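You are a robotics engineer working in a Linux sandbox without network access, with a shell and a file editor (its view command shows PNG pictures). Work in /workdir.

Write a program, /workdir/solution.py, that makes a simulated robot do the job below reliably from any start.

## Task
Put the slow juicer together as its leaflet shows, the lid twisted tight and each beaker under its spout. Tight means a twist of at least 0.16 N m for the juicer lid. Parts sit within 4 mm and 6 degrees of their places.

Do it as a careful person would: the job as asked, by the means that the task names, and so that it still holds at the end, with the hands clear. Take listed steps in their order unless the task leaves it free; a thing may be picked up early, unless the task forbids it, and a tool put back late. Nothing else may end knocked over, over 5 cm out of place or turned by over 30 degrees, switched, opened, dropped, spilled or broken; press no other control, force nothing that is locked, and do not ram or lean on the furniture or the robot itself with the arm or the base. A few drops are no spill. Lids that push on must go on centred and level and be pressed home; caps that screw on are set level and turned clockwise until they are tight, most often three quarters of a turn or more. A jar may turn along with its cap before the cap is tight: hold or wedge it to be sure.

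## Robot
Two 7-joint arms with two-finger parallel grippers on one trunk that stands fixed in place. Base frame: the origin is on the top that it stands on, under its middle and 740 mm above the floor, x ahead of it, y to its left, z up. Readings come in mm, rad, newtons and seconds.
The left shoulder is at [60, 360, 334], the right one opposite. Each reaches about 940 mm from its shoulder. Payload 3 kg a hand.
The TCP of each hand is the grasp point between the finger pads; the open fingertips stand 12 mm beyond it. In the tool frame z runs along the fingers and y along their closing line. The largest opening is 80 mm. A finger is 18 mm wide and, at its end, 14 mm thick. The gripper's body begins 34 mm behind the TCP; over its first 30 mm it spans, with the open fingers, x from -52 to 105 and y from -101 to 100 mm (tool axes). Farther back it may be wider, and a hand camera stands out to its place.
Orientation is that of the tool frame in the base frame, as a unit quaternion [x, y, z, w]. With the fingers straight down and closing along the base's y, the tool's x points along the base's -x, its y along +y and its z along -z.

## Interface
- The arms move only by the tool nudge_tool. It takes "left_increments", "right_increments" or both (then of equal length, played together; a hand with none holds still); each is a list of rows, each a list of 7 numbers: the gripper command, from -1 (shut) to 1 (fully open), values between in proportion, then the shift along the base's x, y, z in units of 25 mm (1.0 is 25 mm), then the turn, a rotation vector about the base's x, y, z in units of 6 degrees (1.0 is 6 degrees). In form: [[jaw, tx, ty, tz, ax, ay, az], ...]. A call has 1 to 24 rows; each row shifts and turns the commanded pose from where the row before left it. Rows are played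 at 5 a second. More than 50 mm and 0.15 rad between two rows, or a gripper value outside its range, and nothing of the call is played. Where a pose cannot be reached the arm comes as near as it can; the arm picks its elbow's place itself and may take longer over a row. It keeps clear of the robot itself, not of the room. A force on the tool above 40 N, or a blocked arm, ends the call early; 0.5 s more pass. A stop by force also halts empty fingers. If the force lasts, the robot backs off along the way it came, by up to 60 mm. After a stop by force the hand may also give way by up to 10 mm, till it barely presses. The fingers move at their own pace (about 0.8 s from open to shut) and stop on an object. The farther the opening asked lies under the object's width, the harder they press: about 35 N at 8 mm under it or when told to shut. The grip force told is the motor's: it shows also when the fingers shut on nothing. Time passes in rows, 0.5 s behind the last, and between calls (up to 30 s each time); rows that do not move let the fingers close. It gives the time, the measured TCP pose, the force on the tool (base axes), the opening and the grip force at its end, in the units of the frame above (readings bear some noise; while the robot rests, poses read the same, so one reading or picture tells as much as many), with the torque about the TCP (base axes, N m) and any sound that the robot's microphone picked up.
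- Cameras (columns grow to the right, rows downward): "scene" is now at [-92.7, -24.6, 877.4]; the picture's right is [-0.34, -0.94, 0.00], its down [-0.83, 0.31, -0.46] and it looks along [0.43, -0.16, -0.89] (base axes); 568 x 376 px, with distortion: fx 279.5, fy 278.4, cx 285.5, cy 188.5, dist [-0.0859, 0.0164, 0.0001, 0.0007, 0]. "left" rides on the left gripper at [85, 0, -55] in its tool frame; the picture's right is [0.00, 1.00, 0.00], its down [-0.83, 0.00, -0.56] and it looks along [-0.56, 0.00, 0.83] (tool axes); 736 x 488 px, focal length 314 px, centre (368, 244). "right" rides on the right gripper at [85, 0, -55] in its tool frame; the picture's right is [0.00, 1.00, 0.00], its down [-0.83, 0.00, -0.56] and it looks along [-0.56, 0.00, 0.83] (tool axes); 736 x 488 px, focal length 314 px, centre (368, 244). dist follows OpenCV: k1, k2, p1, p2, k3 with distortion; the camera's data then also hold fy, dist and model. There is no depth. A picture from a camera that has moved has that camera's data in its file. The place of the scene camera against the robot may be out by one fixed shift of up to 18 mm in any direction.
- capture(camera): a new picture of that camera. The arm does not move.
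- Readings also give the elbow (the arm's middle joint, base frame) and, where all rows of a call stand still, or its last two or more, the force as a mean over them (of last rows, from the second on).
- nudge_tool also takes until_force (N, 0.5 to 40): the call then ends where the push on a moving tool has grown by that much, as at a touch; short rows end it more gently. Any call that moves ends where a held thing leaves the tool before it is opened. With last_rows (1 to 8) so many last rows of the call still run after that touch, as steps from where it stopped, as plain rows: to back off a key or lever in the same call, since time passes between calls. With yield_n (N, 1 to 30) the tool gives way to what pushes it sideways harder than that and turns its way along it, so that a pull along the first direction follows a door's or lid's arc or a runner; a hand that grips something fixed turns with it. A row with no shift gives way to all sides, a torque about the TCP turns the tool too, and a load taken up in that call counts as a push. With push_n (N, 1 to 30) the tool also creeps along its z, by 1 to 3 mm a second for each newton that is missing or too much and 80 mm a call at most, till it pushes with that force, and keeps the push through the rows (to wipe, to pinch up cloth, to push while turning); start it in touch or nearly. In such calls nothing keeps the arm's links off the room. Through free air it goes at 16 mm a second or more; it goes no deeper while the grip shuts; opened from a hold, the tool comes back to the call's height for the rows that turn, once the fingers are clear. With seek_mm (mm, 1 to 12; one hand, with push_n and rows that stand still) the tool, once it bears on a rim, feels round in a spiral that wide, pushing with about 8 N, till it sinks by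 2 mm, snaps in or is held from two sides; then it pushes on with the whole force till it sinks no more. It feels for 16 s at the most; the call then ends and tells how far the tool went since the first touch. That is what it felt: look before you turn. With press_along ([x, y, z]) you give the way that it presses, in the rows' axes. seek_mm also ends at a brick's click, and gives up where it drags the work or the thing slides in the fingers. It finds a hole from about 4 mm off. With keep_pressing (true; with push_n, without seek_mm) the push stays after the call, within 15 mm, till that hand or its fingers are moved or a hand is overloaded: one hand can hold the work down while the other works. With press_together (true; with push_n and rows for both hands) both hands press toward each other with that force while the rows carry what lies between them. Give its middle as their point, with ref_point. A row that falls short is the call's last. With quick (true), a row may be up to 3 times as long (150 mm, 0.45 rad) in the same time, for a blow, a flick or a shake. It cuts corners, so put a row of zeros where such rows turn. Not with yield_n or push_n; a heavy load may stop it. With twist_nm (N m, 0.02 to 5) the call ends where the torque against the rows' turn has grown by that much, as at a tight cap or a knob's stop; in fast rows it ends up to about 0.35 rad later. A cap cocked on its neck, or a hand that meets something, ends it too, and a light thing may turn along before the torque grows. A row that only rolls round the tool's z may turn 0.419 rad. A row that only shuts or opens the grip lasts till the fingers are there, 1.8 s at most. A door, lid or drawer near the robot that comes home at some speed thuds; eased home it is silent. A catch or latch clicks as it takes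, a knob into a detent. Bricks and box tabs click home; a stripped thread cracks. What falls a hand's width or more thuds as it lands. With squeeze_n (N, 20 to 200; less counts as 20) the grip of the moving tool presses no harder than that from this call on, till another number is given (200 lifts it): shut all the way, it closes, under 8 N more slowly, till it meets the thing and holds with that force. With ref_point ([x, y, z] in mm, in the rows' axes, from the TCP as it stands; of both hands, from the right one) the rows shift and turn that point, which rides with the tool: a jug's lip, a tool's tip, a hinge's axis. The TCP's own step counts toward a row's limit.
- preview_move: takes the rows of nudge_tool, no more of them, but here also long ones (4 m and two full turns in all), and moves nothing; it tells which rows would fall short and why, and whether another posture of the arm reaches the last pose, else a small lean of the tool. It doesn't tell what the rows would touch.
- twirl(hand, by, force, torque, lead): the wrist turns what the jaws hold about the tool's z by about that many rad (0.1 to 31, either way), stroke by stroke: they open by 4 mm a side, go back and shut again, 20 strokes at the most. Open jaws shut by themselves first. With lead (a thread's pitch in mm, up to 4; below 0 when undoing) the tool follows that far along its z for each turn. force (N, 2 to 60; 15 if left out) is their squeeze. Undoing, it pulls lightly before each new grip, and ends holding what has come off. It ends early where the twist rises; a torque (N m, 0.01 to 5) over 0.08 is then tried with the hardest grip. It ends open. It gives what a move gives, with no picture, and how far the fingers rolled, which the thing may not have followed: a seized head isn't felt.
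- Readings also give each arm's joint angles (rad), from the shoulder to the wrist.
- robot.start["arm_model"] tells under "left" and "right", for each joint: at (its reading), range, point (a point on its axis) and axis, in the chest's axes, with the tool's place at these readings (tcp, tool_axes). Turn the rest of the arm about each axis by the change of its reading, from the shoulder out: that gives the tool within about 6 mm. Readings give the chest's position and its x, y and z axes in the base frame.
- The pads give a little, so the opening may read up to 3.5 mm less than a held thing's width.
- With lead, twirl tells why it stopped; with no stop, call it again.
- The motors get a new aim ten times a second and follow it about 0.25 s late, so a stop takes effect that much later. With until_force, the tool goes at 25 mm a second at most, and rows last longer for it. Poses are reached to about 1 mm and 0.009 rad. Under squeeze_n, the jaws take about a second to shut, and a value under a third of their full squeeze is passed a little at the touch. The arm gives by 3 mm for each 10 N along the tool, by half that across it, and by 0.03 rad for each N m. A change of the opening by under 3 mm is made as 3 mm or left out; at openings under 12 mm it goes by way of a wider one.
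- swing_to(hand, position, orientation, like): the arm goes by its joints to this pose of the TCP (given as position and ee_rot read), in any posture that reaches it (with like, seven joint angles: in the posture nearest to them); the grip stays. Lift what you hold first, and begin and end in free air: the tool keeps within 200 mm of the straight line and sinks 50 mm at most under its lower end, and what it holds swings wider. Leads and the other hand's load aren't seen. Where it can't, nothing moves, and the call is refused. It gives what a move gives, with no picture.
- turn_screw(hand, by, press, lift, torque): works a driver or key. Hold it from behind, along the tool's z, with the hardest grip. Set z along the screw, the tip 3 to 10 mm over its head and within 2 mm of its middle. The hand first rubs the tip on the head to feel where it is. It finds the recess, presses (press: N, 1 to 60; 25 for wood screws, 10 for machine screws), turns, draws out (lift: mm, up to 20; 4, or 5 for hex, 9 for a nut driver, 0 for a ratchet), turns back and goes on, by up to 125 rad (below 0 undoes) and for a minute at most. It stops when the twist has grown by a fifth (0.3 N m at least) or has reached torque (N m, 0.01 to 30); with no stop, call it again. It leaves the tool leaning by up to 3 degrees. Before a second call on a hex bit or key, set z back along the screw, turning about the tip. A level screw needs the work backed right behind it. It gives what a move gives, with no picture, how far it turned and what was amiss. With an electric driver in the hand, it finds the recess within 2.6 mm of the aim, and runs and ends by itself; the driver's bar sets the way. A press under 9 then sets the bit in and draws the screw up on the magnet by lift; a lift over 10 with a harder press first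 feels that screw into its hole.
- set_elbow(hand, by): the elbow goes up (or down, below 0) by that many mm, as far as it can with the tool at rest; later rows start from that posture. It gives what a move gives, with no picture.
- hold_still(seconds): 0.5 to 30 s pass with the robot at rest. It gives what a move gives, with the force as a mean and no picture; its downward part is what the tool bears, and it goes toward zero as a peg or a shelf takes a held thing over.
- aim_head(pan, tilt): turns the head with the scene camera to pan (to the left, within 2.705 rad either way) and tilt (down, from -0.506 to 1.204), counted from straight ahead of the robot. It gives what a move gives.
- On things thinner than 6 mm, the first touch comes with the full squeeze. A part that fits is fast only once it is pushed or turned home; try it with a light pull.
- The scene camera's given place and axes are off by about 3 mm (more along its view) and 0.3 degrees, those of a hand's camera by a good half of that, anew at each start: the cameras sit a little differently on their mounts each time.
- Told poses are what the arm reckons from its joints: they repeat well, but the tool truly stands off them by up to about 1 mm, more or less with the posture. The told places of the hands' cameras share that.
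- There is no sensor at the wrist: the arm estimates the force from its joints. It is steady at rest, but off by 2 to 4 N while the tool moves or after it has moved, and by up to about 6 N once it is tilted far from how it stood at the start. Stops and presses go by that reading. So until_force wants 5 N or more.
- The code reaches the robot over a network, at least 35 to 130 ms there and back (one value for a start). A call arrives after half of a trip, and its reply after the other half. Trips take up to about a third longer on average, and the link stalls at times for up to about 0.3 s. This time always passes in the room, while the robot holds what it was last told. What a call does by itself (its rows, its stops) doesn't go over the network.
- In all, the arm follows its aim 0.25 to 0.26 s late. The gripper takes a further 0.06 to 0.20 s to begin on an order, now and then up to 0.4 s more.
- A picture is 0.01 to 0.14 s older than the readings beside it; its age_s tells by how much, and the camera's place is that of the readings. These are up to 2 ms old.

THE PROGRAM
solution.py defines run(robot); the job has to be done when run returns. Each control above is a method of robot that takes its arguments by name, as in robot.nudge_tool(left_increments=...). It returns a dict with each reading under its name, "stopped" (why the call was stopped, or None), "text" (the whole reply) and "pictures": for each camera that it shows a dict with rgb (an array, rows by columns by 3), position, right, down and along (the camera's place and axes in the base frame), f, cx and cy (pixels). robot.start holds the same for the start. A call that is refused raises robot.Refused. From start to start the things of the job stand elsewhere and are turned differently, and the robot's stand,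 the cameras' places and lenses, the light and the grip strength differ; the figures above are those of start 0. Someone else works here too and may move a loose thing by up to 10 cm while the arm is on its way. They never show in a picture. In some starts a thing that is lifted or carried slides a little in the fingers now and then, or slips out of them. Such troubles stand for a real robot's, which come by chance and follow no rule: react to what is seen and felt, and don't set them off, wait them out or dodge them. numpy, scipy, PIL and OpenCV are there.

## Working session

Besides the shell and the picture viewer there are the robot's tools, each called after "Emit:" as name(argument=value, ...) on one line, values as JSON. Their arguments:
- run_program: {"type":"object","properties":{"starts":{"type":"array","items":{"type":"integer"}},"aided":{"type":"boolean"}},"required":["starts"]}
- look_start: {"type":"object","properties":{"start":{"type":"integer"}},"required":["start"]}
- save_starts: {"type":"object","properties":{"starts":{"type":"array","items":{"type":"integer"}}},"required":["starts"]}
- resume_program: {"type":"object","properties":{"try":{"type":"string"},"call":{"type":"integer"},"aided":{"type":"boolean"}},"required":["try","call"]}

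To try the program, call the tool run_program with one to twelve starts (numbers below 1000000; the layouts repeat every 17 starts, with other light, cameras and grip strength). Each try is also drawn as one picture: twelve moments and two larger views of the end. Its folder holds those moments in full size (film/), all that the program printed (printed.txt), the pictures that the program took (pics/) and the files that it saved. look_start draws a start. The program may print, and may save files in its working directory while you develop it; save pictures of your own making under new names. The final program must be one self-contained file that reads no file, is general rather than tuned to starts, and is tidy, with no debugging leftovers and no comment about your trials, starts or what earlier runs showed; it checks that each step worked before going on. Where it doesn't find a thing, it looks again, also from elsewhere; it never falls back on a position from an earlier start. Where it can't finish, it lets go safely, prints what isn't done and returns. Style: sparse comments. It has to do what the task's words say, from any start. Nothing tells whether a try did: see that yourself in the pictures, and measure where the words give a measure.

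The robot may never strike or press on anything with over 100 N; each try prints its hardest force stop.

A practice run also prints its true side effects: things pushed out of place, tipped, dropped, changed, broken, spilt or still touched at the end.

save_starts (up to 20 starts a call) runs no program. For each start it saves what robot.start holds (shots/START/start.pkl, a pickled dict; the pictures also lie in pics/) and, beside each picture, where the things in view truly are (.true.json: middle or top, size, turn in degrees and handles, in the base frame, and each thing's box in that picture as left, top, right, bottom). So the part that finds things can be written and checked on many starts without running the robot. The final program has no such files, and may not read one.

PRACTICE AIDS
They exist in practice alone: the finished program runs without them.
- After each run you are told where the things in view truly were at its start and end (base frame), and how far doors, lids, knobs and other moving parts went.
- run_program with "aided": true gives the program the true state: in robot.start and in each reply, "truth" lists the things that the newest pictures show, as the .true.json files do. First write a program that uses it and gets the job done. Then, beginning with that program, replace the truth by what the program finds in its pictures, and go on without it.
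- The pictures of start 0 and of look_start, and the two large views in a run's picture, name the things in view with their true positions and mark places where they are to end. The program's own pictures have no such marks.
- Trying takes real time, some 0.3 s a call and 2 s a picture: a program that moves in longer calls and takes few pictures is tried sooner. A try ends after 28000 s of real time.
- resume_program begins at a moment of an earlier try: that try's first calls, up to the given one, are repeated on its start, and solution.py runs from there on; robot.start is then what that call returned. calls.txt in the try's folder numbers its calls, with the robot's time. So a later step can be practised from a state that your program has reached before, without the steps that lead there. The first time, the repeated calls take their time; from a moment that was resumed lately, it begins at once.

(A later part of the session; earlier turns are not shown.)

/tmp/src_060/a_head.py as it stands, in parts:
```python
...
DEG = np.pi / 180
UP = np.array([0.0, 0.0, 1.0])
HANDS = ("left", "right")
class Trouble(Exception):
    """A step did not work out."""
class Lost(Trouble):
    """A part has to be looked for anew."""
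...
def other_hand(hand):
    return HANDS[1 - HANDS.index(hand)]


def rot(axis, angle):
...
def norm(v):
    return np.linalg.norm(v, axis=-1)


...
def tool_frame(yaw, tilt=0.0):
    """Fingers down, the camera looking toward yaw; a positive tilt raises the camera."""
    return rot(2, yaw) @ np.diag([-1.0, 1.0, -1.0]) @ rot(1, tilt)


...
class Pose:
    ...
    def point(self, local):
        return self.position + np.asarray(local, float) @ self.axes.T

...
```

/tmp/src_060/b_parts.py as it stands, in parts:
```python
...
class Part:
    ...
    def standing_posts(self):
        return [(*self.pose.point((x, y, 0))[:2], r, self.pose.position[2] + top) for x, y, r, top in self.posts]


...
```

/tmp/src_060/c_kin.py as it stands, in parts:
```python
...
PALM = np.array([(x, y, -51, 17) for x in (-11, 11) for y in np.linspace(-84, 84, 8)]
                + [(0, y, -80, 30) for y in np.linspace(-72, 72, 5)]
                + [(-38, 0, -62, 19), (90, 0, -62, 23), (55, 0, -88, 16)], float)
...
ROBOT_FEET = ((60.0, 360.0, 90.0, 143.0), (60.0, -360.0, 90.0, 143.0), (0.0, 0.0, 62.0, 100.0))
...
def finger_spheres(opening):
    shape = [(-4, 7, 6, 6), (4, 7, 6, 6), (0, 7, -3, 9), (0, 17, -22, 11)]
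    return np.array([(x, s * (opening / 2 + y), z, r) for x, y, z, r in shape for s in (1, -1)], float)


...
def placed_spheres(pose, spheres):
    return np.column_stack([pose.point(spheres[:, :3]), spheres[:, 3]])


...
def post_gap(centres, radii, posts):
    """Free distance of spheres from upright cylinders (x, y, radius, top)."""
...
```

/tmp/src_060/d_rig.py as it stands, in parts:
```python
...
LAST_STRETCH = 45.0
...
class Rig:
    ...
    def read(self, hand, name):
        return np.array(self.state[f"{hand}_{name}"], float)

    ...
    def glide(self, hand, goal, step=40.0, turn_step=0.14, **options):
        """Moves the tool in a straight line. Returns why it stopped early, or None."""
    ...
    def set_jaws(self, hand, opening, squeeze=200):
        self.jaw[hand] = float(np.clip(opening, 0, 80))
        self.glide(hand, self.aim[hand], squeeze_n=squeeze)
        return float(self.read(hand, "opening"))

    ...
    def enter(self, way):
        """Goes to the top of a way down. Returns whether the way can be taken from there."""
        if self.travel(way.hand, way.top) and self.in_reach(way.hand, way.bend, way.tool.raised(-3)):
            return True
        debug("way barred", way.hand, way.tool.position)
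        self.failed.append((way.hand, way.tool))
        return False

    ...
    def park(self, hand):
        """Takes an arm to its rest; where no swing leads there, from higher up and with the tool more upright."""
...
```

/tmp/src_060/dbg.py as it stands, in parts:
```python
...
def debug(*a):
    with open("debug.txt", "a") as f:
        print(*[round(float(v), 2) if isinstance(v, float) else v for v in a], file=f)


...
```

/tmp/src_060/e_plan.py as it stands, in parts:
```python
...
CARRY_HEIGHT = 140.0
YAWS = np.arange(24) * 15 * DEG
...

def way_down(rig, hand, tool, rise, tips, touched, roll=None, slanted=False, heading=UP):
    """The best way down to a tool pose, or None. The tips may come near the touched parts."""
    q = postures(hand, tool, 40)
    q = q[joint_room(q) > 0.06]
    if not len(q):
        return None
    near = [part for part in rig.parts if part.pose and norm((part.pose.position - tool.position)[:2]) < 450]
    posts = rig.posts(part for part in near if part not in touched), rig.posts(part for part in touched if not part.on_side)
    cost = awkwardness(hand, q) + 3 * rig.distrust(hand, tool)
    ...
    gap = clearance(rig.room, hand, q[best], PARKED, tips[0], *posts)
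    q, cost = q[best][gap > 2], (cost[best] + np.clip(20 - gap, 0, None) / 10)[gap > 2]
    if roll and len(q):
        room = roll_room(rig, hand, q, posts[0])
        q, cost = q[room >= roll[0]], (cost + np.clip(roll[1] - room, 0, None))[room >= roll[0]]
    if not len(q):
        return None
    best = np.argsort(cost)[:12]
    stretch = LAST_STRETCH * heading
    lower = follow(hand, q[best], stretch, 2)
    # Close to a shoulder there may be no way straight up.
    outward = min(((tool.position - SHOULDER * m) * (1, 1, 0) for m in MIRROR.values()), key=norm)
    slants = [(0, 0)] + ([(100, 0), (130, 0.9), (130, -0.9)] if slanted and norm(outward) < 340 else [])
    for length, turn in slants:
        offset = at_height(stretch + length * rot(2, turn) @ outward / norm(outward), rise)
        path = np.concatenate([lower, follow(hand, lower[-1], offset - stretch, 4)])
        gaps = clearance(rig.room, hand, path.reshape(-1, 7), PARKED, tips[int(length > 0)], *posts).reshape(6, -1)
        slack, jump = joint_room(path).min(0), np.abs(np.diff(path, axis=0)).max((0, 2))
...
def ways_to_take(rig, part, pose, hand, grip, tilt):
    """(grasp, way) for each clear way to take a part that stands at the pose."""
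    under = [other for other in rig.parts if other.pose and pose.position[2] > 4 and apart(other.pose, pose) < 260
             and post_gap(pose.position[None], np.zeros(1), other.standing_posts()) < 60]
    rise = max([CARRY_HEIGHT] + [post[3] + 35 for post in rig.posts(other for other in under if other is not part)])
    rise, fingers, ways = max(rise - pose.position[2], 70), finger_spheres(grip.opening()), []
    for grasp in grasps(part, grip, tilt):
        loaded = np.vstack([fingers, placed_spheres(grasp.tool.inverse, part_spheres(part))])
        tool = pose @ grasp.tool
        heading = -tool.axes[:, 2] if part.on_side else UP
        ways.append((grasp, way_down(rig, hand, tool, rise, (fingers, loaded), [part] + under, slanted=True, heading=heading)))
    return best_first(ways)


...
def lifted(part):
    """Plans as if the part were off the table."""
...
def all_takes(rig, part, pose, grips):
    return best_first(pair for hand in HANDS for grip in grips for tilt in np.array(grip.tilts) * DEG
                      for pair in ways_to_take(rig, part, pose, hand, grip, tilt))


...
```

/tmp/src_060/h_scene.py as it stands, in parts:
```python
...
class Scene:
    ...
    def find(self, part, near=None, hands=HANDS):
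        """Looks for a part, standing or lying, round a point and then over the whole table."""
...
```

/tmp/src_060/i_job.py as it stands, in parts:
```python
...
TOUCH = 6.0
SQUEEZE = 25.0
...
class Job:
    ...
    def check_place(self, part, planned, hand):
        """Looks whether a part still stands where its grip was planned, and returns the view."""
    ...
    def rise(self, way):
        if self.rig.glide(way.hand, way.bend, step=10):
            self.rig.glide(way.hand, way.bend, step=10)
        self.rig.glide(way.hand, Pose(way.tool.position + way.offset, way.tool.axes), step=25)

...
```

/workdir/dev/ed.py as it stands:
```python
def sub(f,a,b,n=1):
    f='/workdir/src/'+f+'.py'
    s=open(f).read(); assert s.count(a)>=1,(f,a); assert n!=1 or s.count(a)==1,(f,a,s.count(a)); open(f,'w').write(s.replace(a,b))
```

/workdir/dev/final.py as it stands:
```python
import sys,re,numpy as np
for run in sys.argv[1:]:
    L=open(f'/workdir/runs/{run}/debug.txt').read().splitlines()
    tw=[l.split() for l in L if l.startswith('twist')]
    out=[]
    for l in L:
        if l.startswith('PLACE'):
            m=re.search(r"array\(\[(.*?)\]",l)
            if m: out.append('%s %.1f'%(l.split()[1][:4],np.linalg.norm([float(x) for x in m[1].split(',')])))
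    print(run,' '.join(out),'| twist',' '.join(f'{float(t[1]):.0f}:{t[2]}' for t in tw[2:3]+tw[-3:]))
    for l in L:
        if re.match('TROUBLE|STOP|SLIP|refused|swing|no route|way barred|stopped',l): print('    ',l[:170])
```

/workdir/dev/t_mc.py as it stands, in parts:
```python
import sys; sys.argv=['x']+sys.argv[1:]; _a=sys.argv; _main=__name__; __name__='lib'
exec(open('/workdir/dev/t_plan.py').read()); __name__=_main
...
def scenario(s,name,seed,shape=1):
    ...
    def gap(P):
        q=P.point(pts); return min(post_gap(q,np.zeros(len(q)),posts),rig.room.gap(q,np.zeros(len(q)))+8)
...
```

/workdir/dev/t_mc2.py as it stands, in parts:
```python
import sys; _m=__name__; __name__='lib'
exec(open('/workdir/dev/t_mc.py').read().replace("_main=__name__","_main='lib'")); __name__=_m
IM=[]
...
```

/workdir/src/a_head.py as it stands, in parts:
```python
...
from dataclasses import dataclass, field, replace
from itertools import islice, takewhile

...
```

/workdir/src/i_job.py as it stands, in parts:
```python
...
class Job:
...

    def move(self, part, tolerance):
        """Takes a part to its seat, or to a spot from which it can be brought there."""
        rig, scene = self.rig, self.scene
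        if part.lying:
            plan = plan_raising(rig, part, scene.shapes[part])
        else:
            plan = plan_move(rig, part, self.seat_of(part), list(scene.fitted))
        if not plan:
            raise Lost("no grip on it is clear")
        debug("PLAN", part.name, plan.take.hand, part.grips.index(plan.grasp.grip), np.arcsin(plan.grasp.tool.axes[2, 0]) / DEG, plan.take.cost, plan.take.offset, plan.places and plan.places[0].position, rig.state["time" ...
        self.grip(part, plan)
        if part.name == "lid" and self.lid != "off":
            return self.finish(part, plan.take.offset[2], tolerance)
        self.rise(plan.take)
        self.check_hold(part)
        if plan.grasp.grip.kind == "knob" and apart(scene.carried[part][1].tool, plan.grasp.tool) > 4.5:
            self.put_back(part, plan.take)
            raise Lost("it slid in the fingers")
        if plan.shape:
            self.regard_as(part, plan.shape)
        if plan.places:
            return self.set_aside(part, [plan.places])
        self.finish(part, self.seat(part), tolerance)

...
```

Emit:
run_program(starts=[42,43,44,45,46,47,48,49], aided=true)

```text
start 42: the program ran to its end; ended at 828 s after 624 calls; force stops 1, the hardest at 40 N; side effects: none; picture: runs/060_start42/film.png
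truly, at the start (base frame, mm): juicer base middle [372.0, -85.0, 67.0], turned -90.0 degrees; juice beaker middle [378.0, 430.0, 38.0], turned -124.0 degrees; foam strainer middle [225.0, 379.0, 12.0], turned 19.0 degrees; pulp beaker middle [477.0, 399.0, 40.0], turned 5.0 degrees; shaft seal middle [295.0, 119.0, 5.0], turned -79.0 degrees; wiper cage middle [169.0, 231.0, 29.0], turned -32.0 degrees; pusher middle [198.0, -272.0, 41.0], turned -98.0 degrees; sieve cone middle [172.0, -59.0, 35.0], turned -123.0 degrees; auger middle [259.0, -431.0, 37.0], turned -180.0 degrees; juicing bowl middle [421.0, 196.0, 25.0], turned -87.0 degrees; hopper middle [501.0, -437.0, 18.0], turned -21.0 degrees; juicer lid middle [565.0, -260.0, 46.0], turned -151.0 degrees; juicer leaflet middle [636.0, 185.0, 133.0], turned -90.0 degrees
truly, at the end (base frame, mm): juicer base middle [372.0, -85.0, 67.0], turned -90.0 degrees; juice beaker middle [374.0, -187.0, 45.0], turned -34.0 degrees; foam strainer middle [374.0, -187.0, 79.0], turned -87.0 degrees; pulp beaker middle [372.0, 17.0, 47.0], turned -84.0 degrees; shaft seal middle [372.0, -86.0, 109.0], turned -31.0 degrees; wiper cage middle [371.0, -84.0, 133.0], turned -89.0 degrees; pusher middle [372.0, -85.0, 231.0], turned -22.0 degrees; sieve cone middle [372.0, -85.0, 139.0], turned -93.0 degrees; auger middle [372.0, -85.0, 151.0], turned 91.0 degrees; juicing bowl middle [380.0, -84.0, 125.0], turned -91.0 degrees; hopper middle [372.0, -85.0, 234.0], turned 75.0 degrees; juicer lid middle [372.0, -84.0, 186.0], turned -168.0 degrees
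bowl: it has been moved
the juicer is assembled

start 43: the program ran to its end; ended at 882 s after 666 calls; force stops 0; side effects: none; picture: runs/060_start43/film.png
truly, at the start (base frame, mm): juicer base middle [372.0, 15.0, 67.0], turned -90.0 degrees; juice beaker middle [453.0, 451.0, 38.0], turned -166.0 degrees; foam strainer middle [252.0, 244.0, 12.0], turned -64.0 degrees; pulp beaker middle [298.0, 500.0, 40.0], turned 53.0 degrees; shaft seal middle [191.0, 65.0, 5.0], turned 130.0 degrees; wiper cage middle [285.0, 364.0, 29.0], turned -80.0 degrees; pusher middle [334.0, -416.0, 41.0], turned 32.0 degrees; sieve cone middle [175.0, -60.0, 35.0], turned -168.0 degrees; auger middle [183.0, -276.0, 37.0], turned 20.0 degrees; juicing bowl middle [457.0, 280.0, 25.0], turned -90.0 degrees; hopper middle [277.0, -259.0, 18.0], turned 2.0 degrees; juicer lid middle [600.0, -23.0, 46.0], turned 73.0 degrees; juicer leaflet middle [636.0, 285.0, 133.0], turned -90.0 degrees
truly, at the end (base frame, mm): juicer base middle [372.0, 15.0, 67.0], turned -90.0 degrees; juice beaker middle [371.0, -86.0, 45.0], turned -46.0 degrees; foam strainer middle [372.0, -87.0, 79.0], turned -64.0 degrees; pulp beaker middle [372.0, 116.0, 47.0], turned 82.0 degrees; wiper cage middle [372.0, 17.0, 133.0], turned 89.0 degrees; pusher middle [372.0, 15.0, 231.0], turned -103.0 degrees; sieve cone middle [372.0, 17.0, 139.0], turned 176.0 degrees; auger middle [372.0, 15.0, 151.0], turned -149.0 degrees; juicing bowl middle [381.0, 16.0, 125.0], turned -91.0 degrees; hopper middle [373.0, 16.0, 234.0], turned 61.0 degrees; juicer lid middle [373.0, 16.0, 186.0], turned -18.0 degrees
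the juicer is assembled

start 44: the program ran to its end; ended at 749 s after 587 calls; force stops 0; side effects: none; picture: runs/060_start44/film.png
truly, at the start (base frame, mm): juicer base middle [408.0, -181.0, 67.0], turned 90.0 degrees; juice beaker middle [433.0, 309.0, 38.0], turned 66.0 degrees; foam strainer middle [174.0, 237.0, 12.0], turned -49.0 degrees; pulp beaker middle [278.0, 295.0, 40.0], turned 151.0 degrees; shaft seal middle [224.0, -75.0, 5.0], turned -157.0 degrees; wiper cage middle [231.0, 90.0, 29.0], turned -116.0 degrees; pusher middle [252.0, -290.0, 41.0], turned 144.0 degrees; sieve cone middle [248.0, -195.0, 35.0], turned -93.0 degrees; auger middle [271.0, -559.0, 37.0], turned 160.0 degrees; juicing bowl middle [440.0, 90.0, 25.0], turned -90.0 degrees; hopper middle [538.0, -629.0, 18.0], turned 13.0 degrees; juicer lid middle [441.0, -464.0, 46.0], turned -167.0 degrees; juicer leaflet middle [621.0, 91.0, 133.0], turned -90.0 degrees
truly, at the end (base frame, mm): juicer base middle [408.0, -181.0, 67.0], turned 90.0 degrees; juice beaker middle [409.0, -79.0, 45.0], turned 50.0 degrees; foam strainer middle [409.0, -78.0, 79.0], turned 59.0 degrees; pulp beaker middle [408.0, -282.0, 47.0], turned 105.0 degrees; shaft seal middle [409.0, -181.0, 109.0], turned 137.0 degrees; wiper cage middle [411.0, -181.0, 133.0], turned -89.0 degrees; pusher middle [409.0, -182.0, 231.0], turned 158.0 degrees; sieve cone middle [410.0, -181.0, 139.0], turned -92.0 degrees; auger middle [409.0, -181.0, 151.0], turned -30.0 degrees; juicing bowl middle [401.0, -182.0, 125.0], turned 88.0 degrees; hopper middle [409.0, -181.0, 234.0], turned 43.0 degrees; juicer lid middle [409.0, -182.0, 186.0], turned 160.0 degrees
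lid: it slipped out of the fingers
the juicer is assembled

start 45: the program ran to its end; ended at 1113 s after 831 calls; force stops 0; side effects: none; picture: runs/060_start45/film.png
truly, at the start (base frame, mm): juicer base middle [269.0, -146.0, 67.0], turned 173.0 degrees; juice beaker middle [318.0, 35.0, 38.0], turned -176.0 degrees; foam strainer middle [296.0, 242.0, 12.0], turned 62.0 degrees; pulp beaker middle [372.0, 353.0, 40.0], turned 58.0 degrees; shaft seal middle [99.0, 243.0, 5.0], turned -14.0 degrees; wiper cage middle [156.0, 62.0, 29.0], turned 57.0 degrees; pusher middle [384.0, -555.0, 41.0], turned -22.0 degrees; sieve cone middle [235.0, -340.0, 35.0], turned 108.0 degrees; auger middle [277.0, -498.0, 37.0], turned -153.0 degrees; juicing bowl middle [440.0, 90.0, 25.0], turned -90.0 degrees; hopper middle [368.0, -696.0, 18.0], turned 172.0 degrees; juicer lid middle [585.0, -401.0, 46.0], turned 68.0 degrees; juicer leaflet middle [630.0, 10.0, 133.0], turned -89.0 degrees
truly, at the end (base frame, mm): juicer base middle [269.0, -146.0, 67.0], turned 173.0 degrees; juice beaker middle [168.0, -135.0, 45.0], turned -32.0 degrees; foam strainer middle [168.0, -134.0, 79.0], turned -97.0 degrees; pulp beaker middle [369.0, -158.0, 47.0], turned 62.0 degrees; shaft seal middle [269.0, -146.0, 109.0], turned 80.0 degrees; wiper cage middle [269.0, -145.0, 133.0], turned -6.0 degrees; pusher middle [384.0, -555.0, 41.0], turned -22.0 degrees; sieve cone middle [268.0, -146.0, 139.0], turned 160.0 degrees; auger middle [182.0, 364.0, 25.0], turned -177.0 degrees; juicing bowl middle [268.0, -153.0, 125.0], turned 174.0 degrees; hopper middle [368.0, -696.0, 18.0], turned 172.0 degrees; juicer lid middle [585.0, -401.0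, 46.0], turned 68.0 degrees
pulp: it slipped out of the fingers
bowl: it does not go into its seat
auger: the left arm stopped in row 3 (left hand): the held thing left the tool; the commanded pose is now the measured one
auger: it slipped out of the fingers
auger: no grip on it is clear
auger: no grip on it is clear
auger: no grip on it is clear
auger: no grip on it is clear
auger: no grip on it is clear
stopped: the auger could not be put in its place
not in place: auger, lid, hopper, pusher

start 46: the program ran to its end; ended at 880 s after 681 calls; force stops 0; side effects: none; picture: runs/060_start46/film.png
truly, at the start (base frame, mm): juicer base middle [381.0, -190.0, 67.0], turned -97.0 degrees; juice beaker middle [429.0, 297.0, 38.0], turned -62.0 degrees; foam strainer middle [112.0, 210.0, 12.0], turned -1.0 degrees; pulp beaker middle [317.0, 355.0, 40.0], turned -62.0 degrees; shaft seal middle [217.0, -44.0, 5.0], turned 10.0 degrees; wiper cage middle [293.0, 119.0, 29.0], turned -88.0 degrees; pusher middle [256.0, -580.0, 41.0], turned 94.0 degrees; sieve cone middle [164.0, -213.0, 35.0], turned -53.0 degrees; auger middle [275.0, -476.0, 37.0], turned 105.0 degrees; juicing bowl middle [437.0, 113.0, 25.0], turned -92.0 degrees; hopper middle [551.0, -589.0, 18.0], turned 156.0 degrees; juicer lid middle [409.0, -439.0, 46.0], turned 162.0 degrees; juicer leaflet middle [626.0, 76.0, 133.0], turned -88.0 degrees
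truly, at the end (base frame, mm): juicer base middle [381.0, -190.0, 67.0], turned -97.0 degrees; juice beaker middle [369.0, -294.0, 45.0], turned 19.0 degrees; foam strainer middle [369.0, -293.0, 79.0], turned -37.0 degrees; pulp beaker middle [392.0, -89.0, 47.0], turned 21.0 degrees; shaft seal middle [381.0, -190.0, 109.0], turned 48.0 degrees; wiper cage middle [382.0, -190.0, 133.0], turned -97.0 degrees; pusher middle [381.0, -189.0, 231.0], turned -108.0 degrees; sieve cone middle [382.0, -191.0, 139.0], turned -14.0 degrees; auger middle [381.0, -190.0, 151.0], turned 22.0 degrees; juicing bowl middle [390.0, -190.0, 125.0], turned -98.0 degrees; hopper middle [381.0, -189.0, 234.0], turned -170.0 degrees; juicer lid middle [382.0, -189.0, 186.0], turned 95.0 degrees
juice: it has been moved
the juicer is assembled

start 47: the program ran to its end; ended at 998 s after 720 calls; force stops 0; side effects: none; picture: runs/060_start47/film.png
truly, at the start (base frame, mm): juicer base middle [321.0, -223.0, 67.0], turned -2.0 degrees; juice beaker middle [313.0, 26.0, 38.0], turned -117.0 degrees; foam strainer middle [173.0, 229.0, 12.0], turned -22.0 degrees; pulp beaker middle [244.0, 341.0, 40.0], turned 13.0 degrees; shaft seal middle [296.0, 181.0, 5.0], turned 177.0 degrees; wiper cage middle [147.0, -41.0, 29.0], turned 148.0 degrees; sieve cone middle [201.0, -391.0, 35.0], turned 143.0 degrees; juicing bowl middle [440.0, 90.0, 25.0], turned -90.0 degrees; hopper middle [466.0, -634.0, 18.0], turned 135.0 degrees; juicer lid middle [518.0, -436.0, 46.0], turned 59.0 degrees; juicer leaflet middle [627.0, 99.0, 133.0], turned -89.0 degrees
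truly, at the end (base frame, mm): juicer base middle [321.0, -223.0, 67.0], turned -2.0 degrees; juice beaker middle [422.0, -226.0, 45.0], turned -73.0 degrees; foam strainer middle [423.0, -227.0, 79.0], turned 21.0 degrees; pulp beaker middle [220.0, -221.0, 47.0], turned 104.0 degrees; shaft seal middle [320.0, -223.0, 109.0], turned 147.0 degrees; wiper cage middle [321.0, -223.0, 133.0], turned 177.0 degrees; pusher middle [321.0, -223.0, 231.0], turned -177.0 degrees; sieve cone middle [322.0, -223.0, 139.0], turned 123.0 degrees; auger middle [321.0, -223.0, 151.0], turned 177.0 degrees; juicing bowl middle [320.0, -215.0, 125.0], turned -3.0 degrees; hopper middle [321.0, -222.0, 234.0], turned 178.0 degrees; juicer lid middle [320.0, -223.0, 186.0], turned -36.0 degrees
juice: it slipped out of the fingers
seal: it has been moved
the juicer is assembled

start 48: the program ran to its end; ended at 723 s after 575 calls; force stops 0; side effects: none; picture: runs/060_start48/film.png
truly, at the start (base frame, mm): juicer base middle [366.0, 23.0, 67.0], turned -89.0 degrees; juice beaker middle [374.0, 451.0, 38.0], turned 155.0 degrees; foam strainer middle [154.0, 236.0, 12.0], turned 22.0 degrees; pulp beaker middle [264.0, 488.0, 40.0], turned -5.0 degrees; shaft seal middle [224.0, -84.0, 5.0], turned 47.0 degrees; wiper cage middle [304.0, 313.0, 29.0], turned 88.0 degrees; pusher middle [466.0, -421.0, 41.0], turned 24.0 degrees; sieve cone middle [168.0, 57.0, 35.0], turned 47.0 degrees; auger middle [189.0, -217.0, 37.0], turned -130.0 degrees; juicing bowl middle [440.0, 290.0, 25.0], turned -90.0 degrees; hopper middle [278.0, -419.0, 18.0], turned -72.0 degrees; juicer lid middle [475.0, -246.0, 46.0], turned 77.0 degrees; juicer leaflet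 middle [628.0, 278.0, 133.0], turned -89.0 degrees
truly, at the end (base frame, mm): juicer base middle [366.0, 23.0, 67.0], turned -89.0 degrees; juice beaker middle [368.0, -78.0, 45.0], turned -129.0 degrees; foam strainer middle [368.0, -79.0, 79.0], turned -37.0 degrees; pulp beaker middle [363.0, 126.0, 47.0], turned 41.0 degrees; wiper cage middle [367.0, 23.0, 133.0], turned 91.0 degrees; pusher middle [367.0, 24.0, 231.0], turned 26.0 degrees; sieve cone middle [366.0, 23.0, 139.0], turned -103.0 degrees; auger middle [366.0, 23.0, 151.0], turned -150.0 degrees; juicing bowl middle [375.0, 25.0, 125.0], turned -90.0 degrees; hopper middle [367.0, 24.0, 234.0], turned 16.0 degrees; juicer lid middle [367.0, 24.0, 186.0], turned 46.0 degrees
the juicer is assembled

start 49: the program ran to its end; ended at 853 s after 686 calls; force stops 0; side effects: none; picture: runs/060_start49/film.png
truly, at the start (base frame, mm): juicer base middle [411.0, -170.0, 67.0], turned -100.0 degrees; juice beaker middle [451.0, 267.0, 38.0], turned -1.0 degrees; foam strainer middle [166.0, 102.0, 12.0], turned -179.0 degrees; pulp beaker middle [349.0, 260.0, 40.0], turned 122.0 degrees; shaft seal middle [130.0, -53.0, 5.0], turned -174.0 degrees; wiper cage middle [142.0, 203.0, 29.0], turned 87.0 degrees; pusher middle [394.0, -682.0, 41.0], turned 1.0 degrees; sieve cone middle [290.0, -447.0, 35.0], turned -163.0 degrees; auger middle [139.0, -158.0, 37.0], turned -73.0 degrees; juicing bowl middle [401.0, 99.0, 25.0], turned -92.0 degrees; hopper middle [606.0, -520.0, 18.0], turned 73.0 degrees; juicer lid middle [466.0, -467.0, 46.0], turned -180.0 degrees; juicer leaflet middle [636.0, 85.0, 133.0], turned -90.0 degrees
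truly, at the end (base frame, mm): juicer base middle [411.0, -170.0, 67.0], turned -100.0 degrees; juice beaker middle [395.0, -271.0, 45.0], turned 95.0 degrees; foam strainer middle [395.0, -271.0, 79.0], turned -175.0 degrees; pulp beaker middle [428.0, -70.0, 47.0], turned -114.0 degrees; shaft seal middle [412.0, -170.0, 109.0], turned -20.0 degrees; wiper cage middle [413.0, -167.0, 133.0], turned 79.0 degrees; pusher middle [412.0, -170.0, 231.0], turned 96.0 degrees; sieve cone middle [412.0, -169.0, 139.0], turned 113.0 degrees; auger middle [411.0, -170.0, 151.0], turned -100.0 degrees; juicing bowl middle [420.0, -171.0, 125.0], turned -101.0 degrees; hopper middle [413.0, -169.0, 234.0], turned 108.0 degrees; juicer lid middle [412.0, -169.0, 186.0], turned -176.0 degrees
the juicer is assembled
```

```bash
cd /workdir && python dev/final.py $(cd runs; ls -d 060_*) | cut -c1-170
```

```text
060_start42 juic 2.0 pulp 0.0 stra 2.0 bowl 1.7 seal 1.1 cage 1.0 siev 1.0 auge 0.0 lid 1.0 hopp 1.4 push 0.0 | twist 60:0.12 180:0.31 188:0.68 196:0.37
     TROUBLE bowl it has been moved
     STOP nudge_tool {'squeeze_n': 200} [[0.4833333333333334, 0.0, 0.0, 0.0, 0.0, 0.0, 0.0]] stopped in row 1 (left hand): the force on the tool passed its limit at 40 N 
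060_start43 juic 1.0 pulp 1.0 stra 0.0 bowl 0.3 seal 0.5 cage 1.0 siev 1.0 auge 0.0 lid 1.0 hopp 1.4 push 0.0 | twist 60:0.21 188:0.48 196:0.22 204:0.89
060_start44 juic 1.0 pulp 1.0 stra 1.4 bowl 1.3 seal 1.1 cage 0.0 siev 1.0 auge 1.0 lid 1.4 hopp 2.0 push 1.4 | twist 60:0.05 204:0.49 212:0.33 220:0.25
     STOP nudge_tool {} [[-1.0, 0.0, 0.0, 0.9499999665253085, 0.0, 0.0, 0.0]] stopped in row 1 (right hand): the held thing left the tool; the commanded pose is now the m
     SLIP lid 0.0 15.2 [ 441.1 -463.9   54.2] ('truly', array([-283.,  -38., -140.]), 102.0)
     TROUBLE lid it slipped out of the fingers
060_start45 juic 0.5 pulp 1.3 stra 0.5 bowl 0.7 seal 0.5 cage 1.0 siev 1.0 | twist 
     STOP nudge_tool {} [[-1.0, 0.0, 0.0, 0.9499988909452667, 0.0, 0.0, 0.0]] stopped in row 4 (right hand): the held thing left the tool; the commanded pose is now the m
     SLIP pulp 44.2 0.1 [372.2 352.2 139.6] ('truly', array([  65.3, -513.3,   -5. ]), -118.0)
     TROUBLE pulp it slipped out of the fingers
     TROUBLE bowl it does not go into its seat
     STOP nudge_tool {} [[-1.0, -0.19142513559683647, -0.46411483944320275, 0.040303961350401395, -0.1092253395340256, -0.07818423480155665, -0.600873434016506]] stopped 
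     TROUBLE auger the left arm stopped in row 3 (left hand): the held thing left the tool; the commanded pose is now the measured one
     SLIP auger 0.0 27.3 [382.9  24.  187. ] ('truly', array([  21.1, -409.5, -104. ]), -38.0)
     TROUBLE auger it slipped out of the fingers
     TROUBLE auger no grip on it is clear
     TROUBLE auger no grip on it is clear
     TROUBLE auger no grip on it is clear
     TROUBLE auger no grip on it is clear
     TROUBLE auger no grip on it is clear
060_start46 juic 2.8 pulp 1.5 stra 1.8 bowl 1.2 seal 1.1 cage 0.0 siev 1.0 auge 0.0 lid 1.4 hopp 1.0 push 1.0 | twist 60:-0.03 180:0.17 188:0.72 196:0.56
     TROUBLE juice it has been moved
060_start47 juic 1.1 pulp 1.8 stra 0.4 bowl 0.7 seal 0.5 cage 0.0 siev 1.4 auge 0.0 lid 1.0 hopp 1.0 push 0.0 | twist 60:0.04 180:0.19 188:0.14 196:0.65
     STOP nudge_tool {'until_force': 6.0} [[-1.0, 0.0002637901120491686, -3.680762525618775e-05, -0.30644244619369576, -0.00016777570043404963, -4.677920671076327e-05, -0
     SLIP juice 45.5 0.1 [ 423.  -226.6   51.4] ('truly', array([-1. ,  0.5,  0. ]), -71.0)
     TROUBLE juice it slipped out of the fingers
     TROUBLE seal it has been moved
060_start48 juic 1.0 pulp 1.6 stra 0.2 bowl 0.9 seal 1.5 cage 1.0 siev 1.4 auge 0.0 lid 1.0 hopp 2.2 push 1.4 | twist 60:0.25 180:0.5 188:0.87 196:0.82
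060_start49 juic 1.7 pulp 0.8 stra 1.8 bowl 1.6 seal 0.5 cage 1.0 siev 1.0 auge 0.0 lid 1.4 hopp 2.2 push 1.0 | twist 60:0.12 180:0.3 188:0.76 196:0.62
```

```bash
cd /workdir && cat >> src/e_plan.py <<'E'


def ways_to_push(rig, part, push):
    """Ways for the shut fingers that come down behind a lying part and end with pushing it by a level shift."""
    heading = push / norm(push)
    end = np.sign(heading @ part.pose.axes[:, 0])
    start = part.pose.point((end * part.lying.position[0] * np.sign(-part.lying.position[0]), 0, part.height - 26))
    ways = []
    for yaw in YAWS:
        for tilt in np.array([0, 25, -25, 45]) * DEG:
            touch = Pose(start, tool_frame(yaw, tilt))
            palm = placed_spheres(touch, PALM)
            if post_gap(palm[:, :3], palm[:, 3], part.standing_posts()) > 1:
                tool = Pose(start + push, touch.axes)
                stretch = -push - 36 * heading
                ways += [way_down(rig, hand, tool, CARRY_HEIGHT, [finger_spheres(0)], [part], stretch=stretch) for hand in HANDS]
    return sorted(filter(None, ways), key=lambda way: way.cost)
E
python - <<'E'
s=open('/workdir/src/e_plan.py').read()
s=s[:s.index('def ways_to_push')]+'''def way_to_push(rig, part, rear, push):
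    """The best way for the shut fingers to come down behind a point of a lying part and push it along, or None."""
    ways = []
    for axes in (tool_frame(yaw, tilt * DEG) for yaw in YAWS for tilt in (0, 25, -25, 45)):
        palm = placed_spheres(Pose(rear, axes), PALM)
        if post_gap(palm[:, :3], palm[:, 3], part.standing_posts()) > 1:
            ways += [way_down(rig, hand, Pose(rear + push, axes), CARRY_HEIGHT, [finger_spheres(0)], [part],
                              stretch=-push * (1 + 32 / norm(push))) for hand in HANDS]
    return min(filter(None, ways), key=lambda way: way.cost, default=None)


def plan_push(rig, part):
    """A way that pushes a part which lies in a tight spot about lengthwise to where it can be taken, or None."""
    pose, half, offers = part.pose, abs(part.lying.position[0]), []
    with lifted(part):
        posts = [*rig.posts(rig.parts), *ROBOT_FEET]
        for end, turn, length in product((half, -half), (0, 25, -25), (40, 80, 130)):
            push = np.sign(end) * length * rot(2, turn * DEG) @ pose.axes[:, 0]
            path, none = pose.point((end, 0, 5)) + np.outer((0.3, 0.6, 1), push), np.zeros(3)
            there = Pose(pose.position + push, pose.axes)
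            if min(post_gap(path, none, posts), rig.room.gap(path, none)) > 22 and there.position[0] > 20:
                takes = all_takes(rig, part, there, part.grips)
                offers += [(way.cost + abs(turn) / 25, end, push) for _, way in takes[:1]]
    ways = (way_to_push(rig, part, pose.point((-end, 0, part.height - 26)), push)
            for _, end, push in sorted(offers, key=lambda offer: offer[0]))
    return next(filter(None, ways), None)
'''
open('/workdir/src/e_plan.py','w').write(s)
exec(open('/workdir/dev/ed.py').read())
sub('a_head','islice, takewhile','islice, product, takewhile')
sub('e_plan','slanted=False, heading=UP):','slanted=False, stretch=LAST_STRETCH * UP):')
sub('e_plan','''    stretch = LAST_STRETCH * heading
''','')
sub('e_plan','''        heading = -tool.axes[:, 2] if part.on_side else UP
''','''        stretch = LAST_STRETCH * (-tool.axes[:, 2] if part.on_side else UP)
''')
sub('e_plan','slanted=True, heading=heading)','slanted=True, stretch=stretch)')
sub('i_job','''        if not plan:
            raise Lost("no grip on it is clear")
''','''        if not plan:
            return self.push_clear(part)
''')
sub('i_job','''    def move(self, part, tolerance):
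''','''    def push_clear(self, part):
        """Pushes a lying part out of a spot where no grip on it is clear."""
        rig = self.rig
        way = part.on_side and plan_push(rig, part)
        if not way:
            raise Lost("no grip on it is clear")
        debug("PLAN push", part.name, way.hand, way.tool.position, way.stretch, way.cost)
        rig.park(other_hand(way.hand))
        rig.set_jaws(way.hand, 0, SQUEEZE)
        if not rig.enter(way):
            raise Trouble("the arm found no way to it")
        self.check_place(part, part.pose, way.hand)
        if rig.glide(way.hand, way.bend, step=8, until_force=TOUCH) or rig.glide(way.hand, way.tool, step=4, until_force=TOUCH):
            rig.failed.append((way.hand, way.tool))
        self.rise(way)
        self.scene.find(part, way.tool.position)

    def move(self, part, tolerance):
''')
E
./b.sh; cat > dev/t_mc3.py <<'E'
import sys; _m=__name__; __name__='lib'
exec(open('/workdir/dev/t_mc.py').read().replace("_main=__name__","_main='lib'")); __name__=_m
for name in sys.argv[1].split(','):
    for s in range(17):
        for seed in range(2):
            rig,parts,part,g=scenario(s,name,seed,1)
            if all_takes(rig,part,part.pose,part.grips): continue
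            t=time.time(); w=plan_push(rig,part)
            print(name,s,part.pose.position[:2],w and (w.hand,w.stretch,round(w.cost,1),round(np.degrees(np.arcsin(w.tool.axes[2,0])))),'%.0fs'%(time.time()-t),flush=True)
E
export OMP_NUM_THREADS=1; (python dev/t_mc3.py juice > /tmp/mc1.txt 2>&1 &) ; timeout 560 python dev/t_mc3.py pulp,sieve,auger,pusher > /tmp/mc2.txt 2>&1; sleep 5; cat /tmp/mc1.txt /tmp/mc2.txt
```

```text
built
juice 1 [310. 151.] None 3s
juice 2 [523. 136.] None 0s
juice 4 [516. 332.] None 1s
juice 5 [170. 233.] None 3s
juice 5 [363. 298.] None 2s
juice 9 [462. 372.] ('left', array([ 95., -60.,  -0.]), np.float64(3.0), 0) 1s
juice 11 [230.  32.] ('left', array([-41., -59.,  -0.]), np.float64(2.9), 0) 8s
juice 13 [202. -99.] ('left', array([-96., -58.,  -0.]), np.float64(3.0), 0) 8s
juice 14 [331. 229.] None 13s
juice 16 [304. 213.] ('right', array([-59., 151.,  -0.]), np.float64(2.0), 0) 10s
pulp 2 [326. 229.] ('right', array([ -79., -141.,   -0.]), np.float64(3.4), 0) 11s
pulp 5 [153. 487.] ('left', array([-152.,   55.,   -0.]), np.float64(4.8), 45) 5s
pulp 13 [ 34. -79.] None 0s
sieve 0 [ 166. -257.] None 2s
sieve 10 [ 224. -250.] None 2s
sieve 11 [ 205. -279.] None 0s
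sieve 15 [ 301. -295.] None 3s
sieve 15 [ 282. -329.] ('left', array([70., 15., -0.]), np.float64(3.3), 0) 3s
auger 0 [ 280. -233.] None 8s
auger 11 [ 163. -264.] None 0s
auger 12 [ 304. -274.] None 5s
auger 16 [332. -88.] None 8s
pusher 2 [ 203. -278.] ('left', array([-115.,  114.,   -0.]), np.float64(2.9), -25) 11s
pusher 3 [ 208. -246.] None 2s
pusher 13 [  94. -165.] ('left', array([62., 37., -0.]), np.float64(2.0), 0) 9s
```

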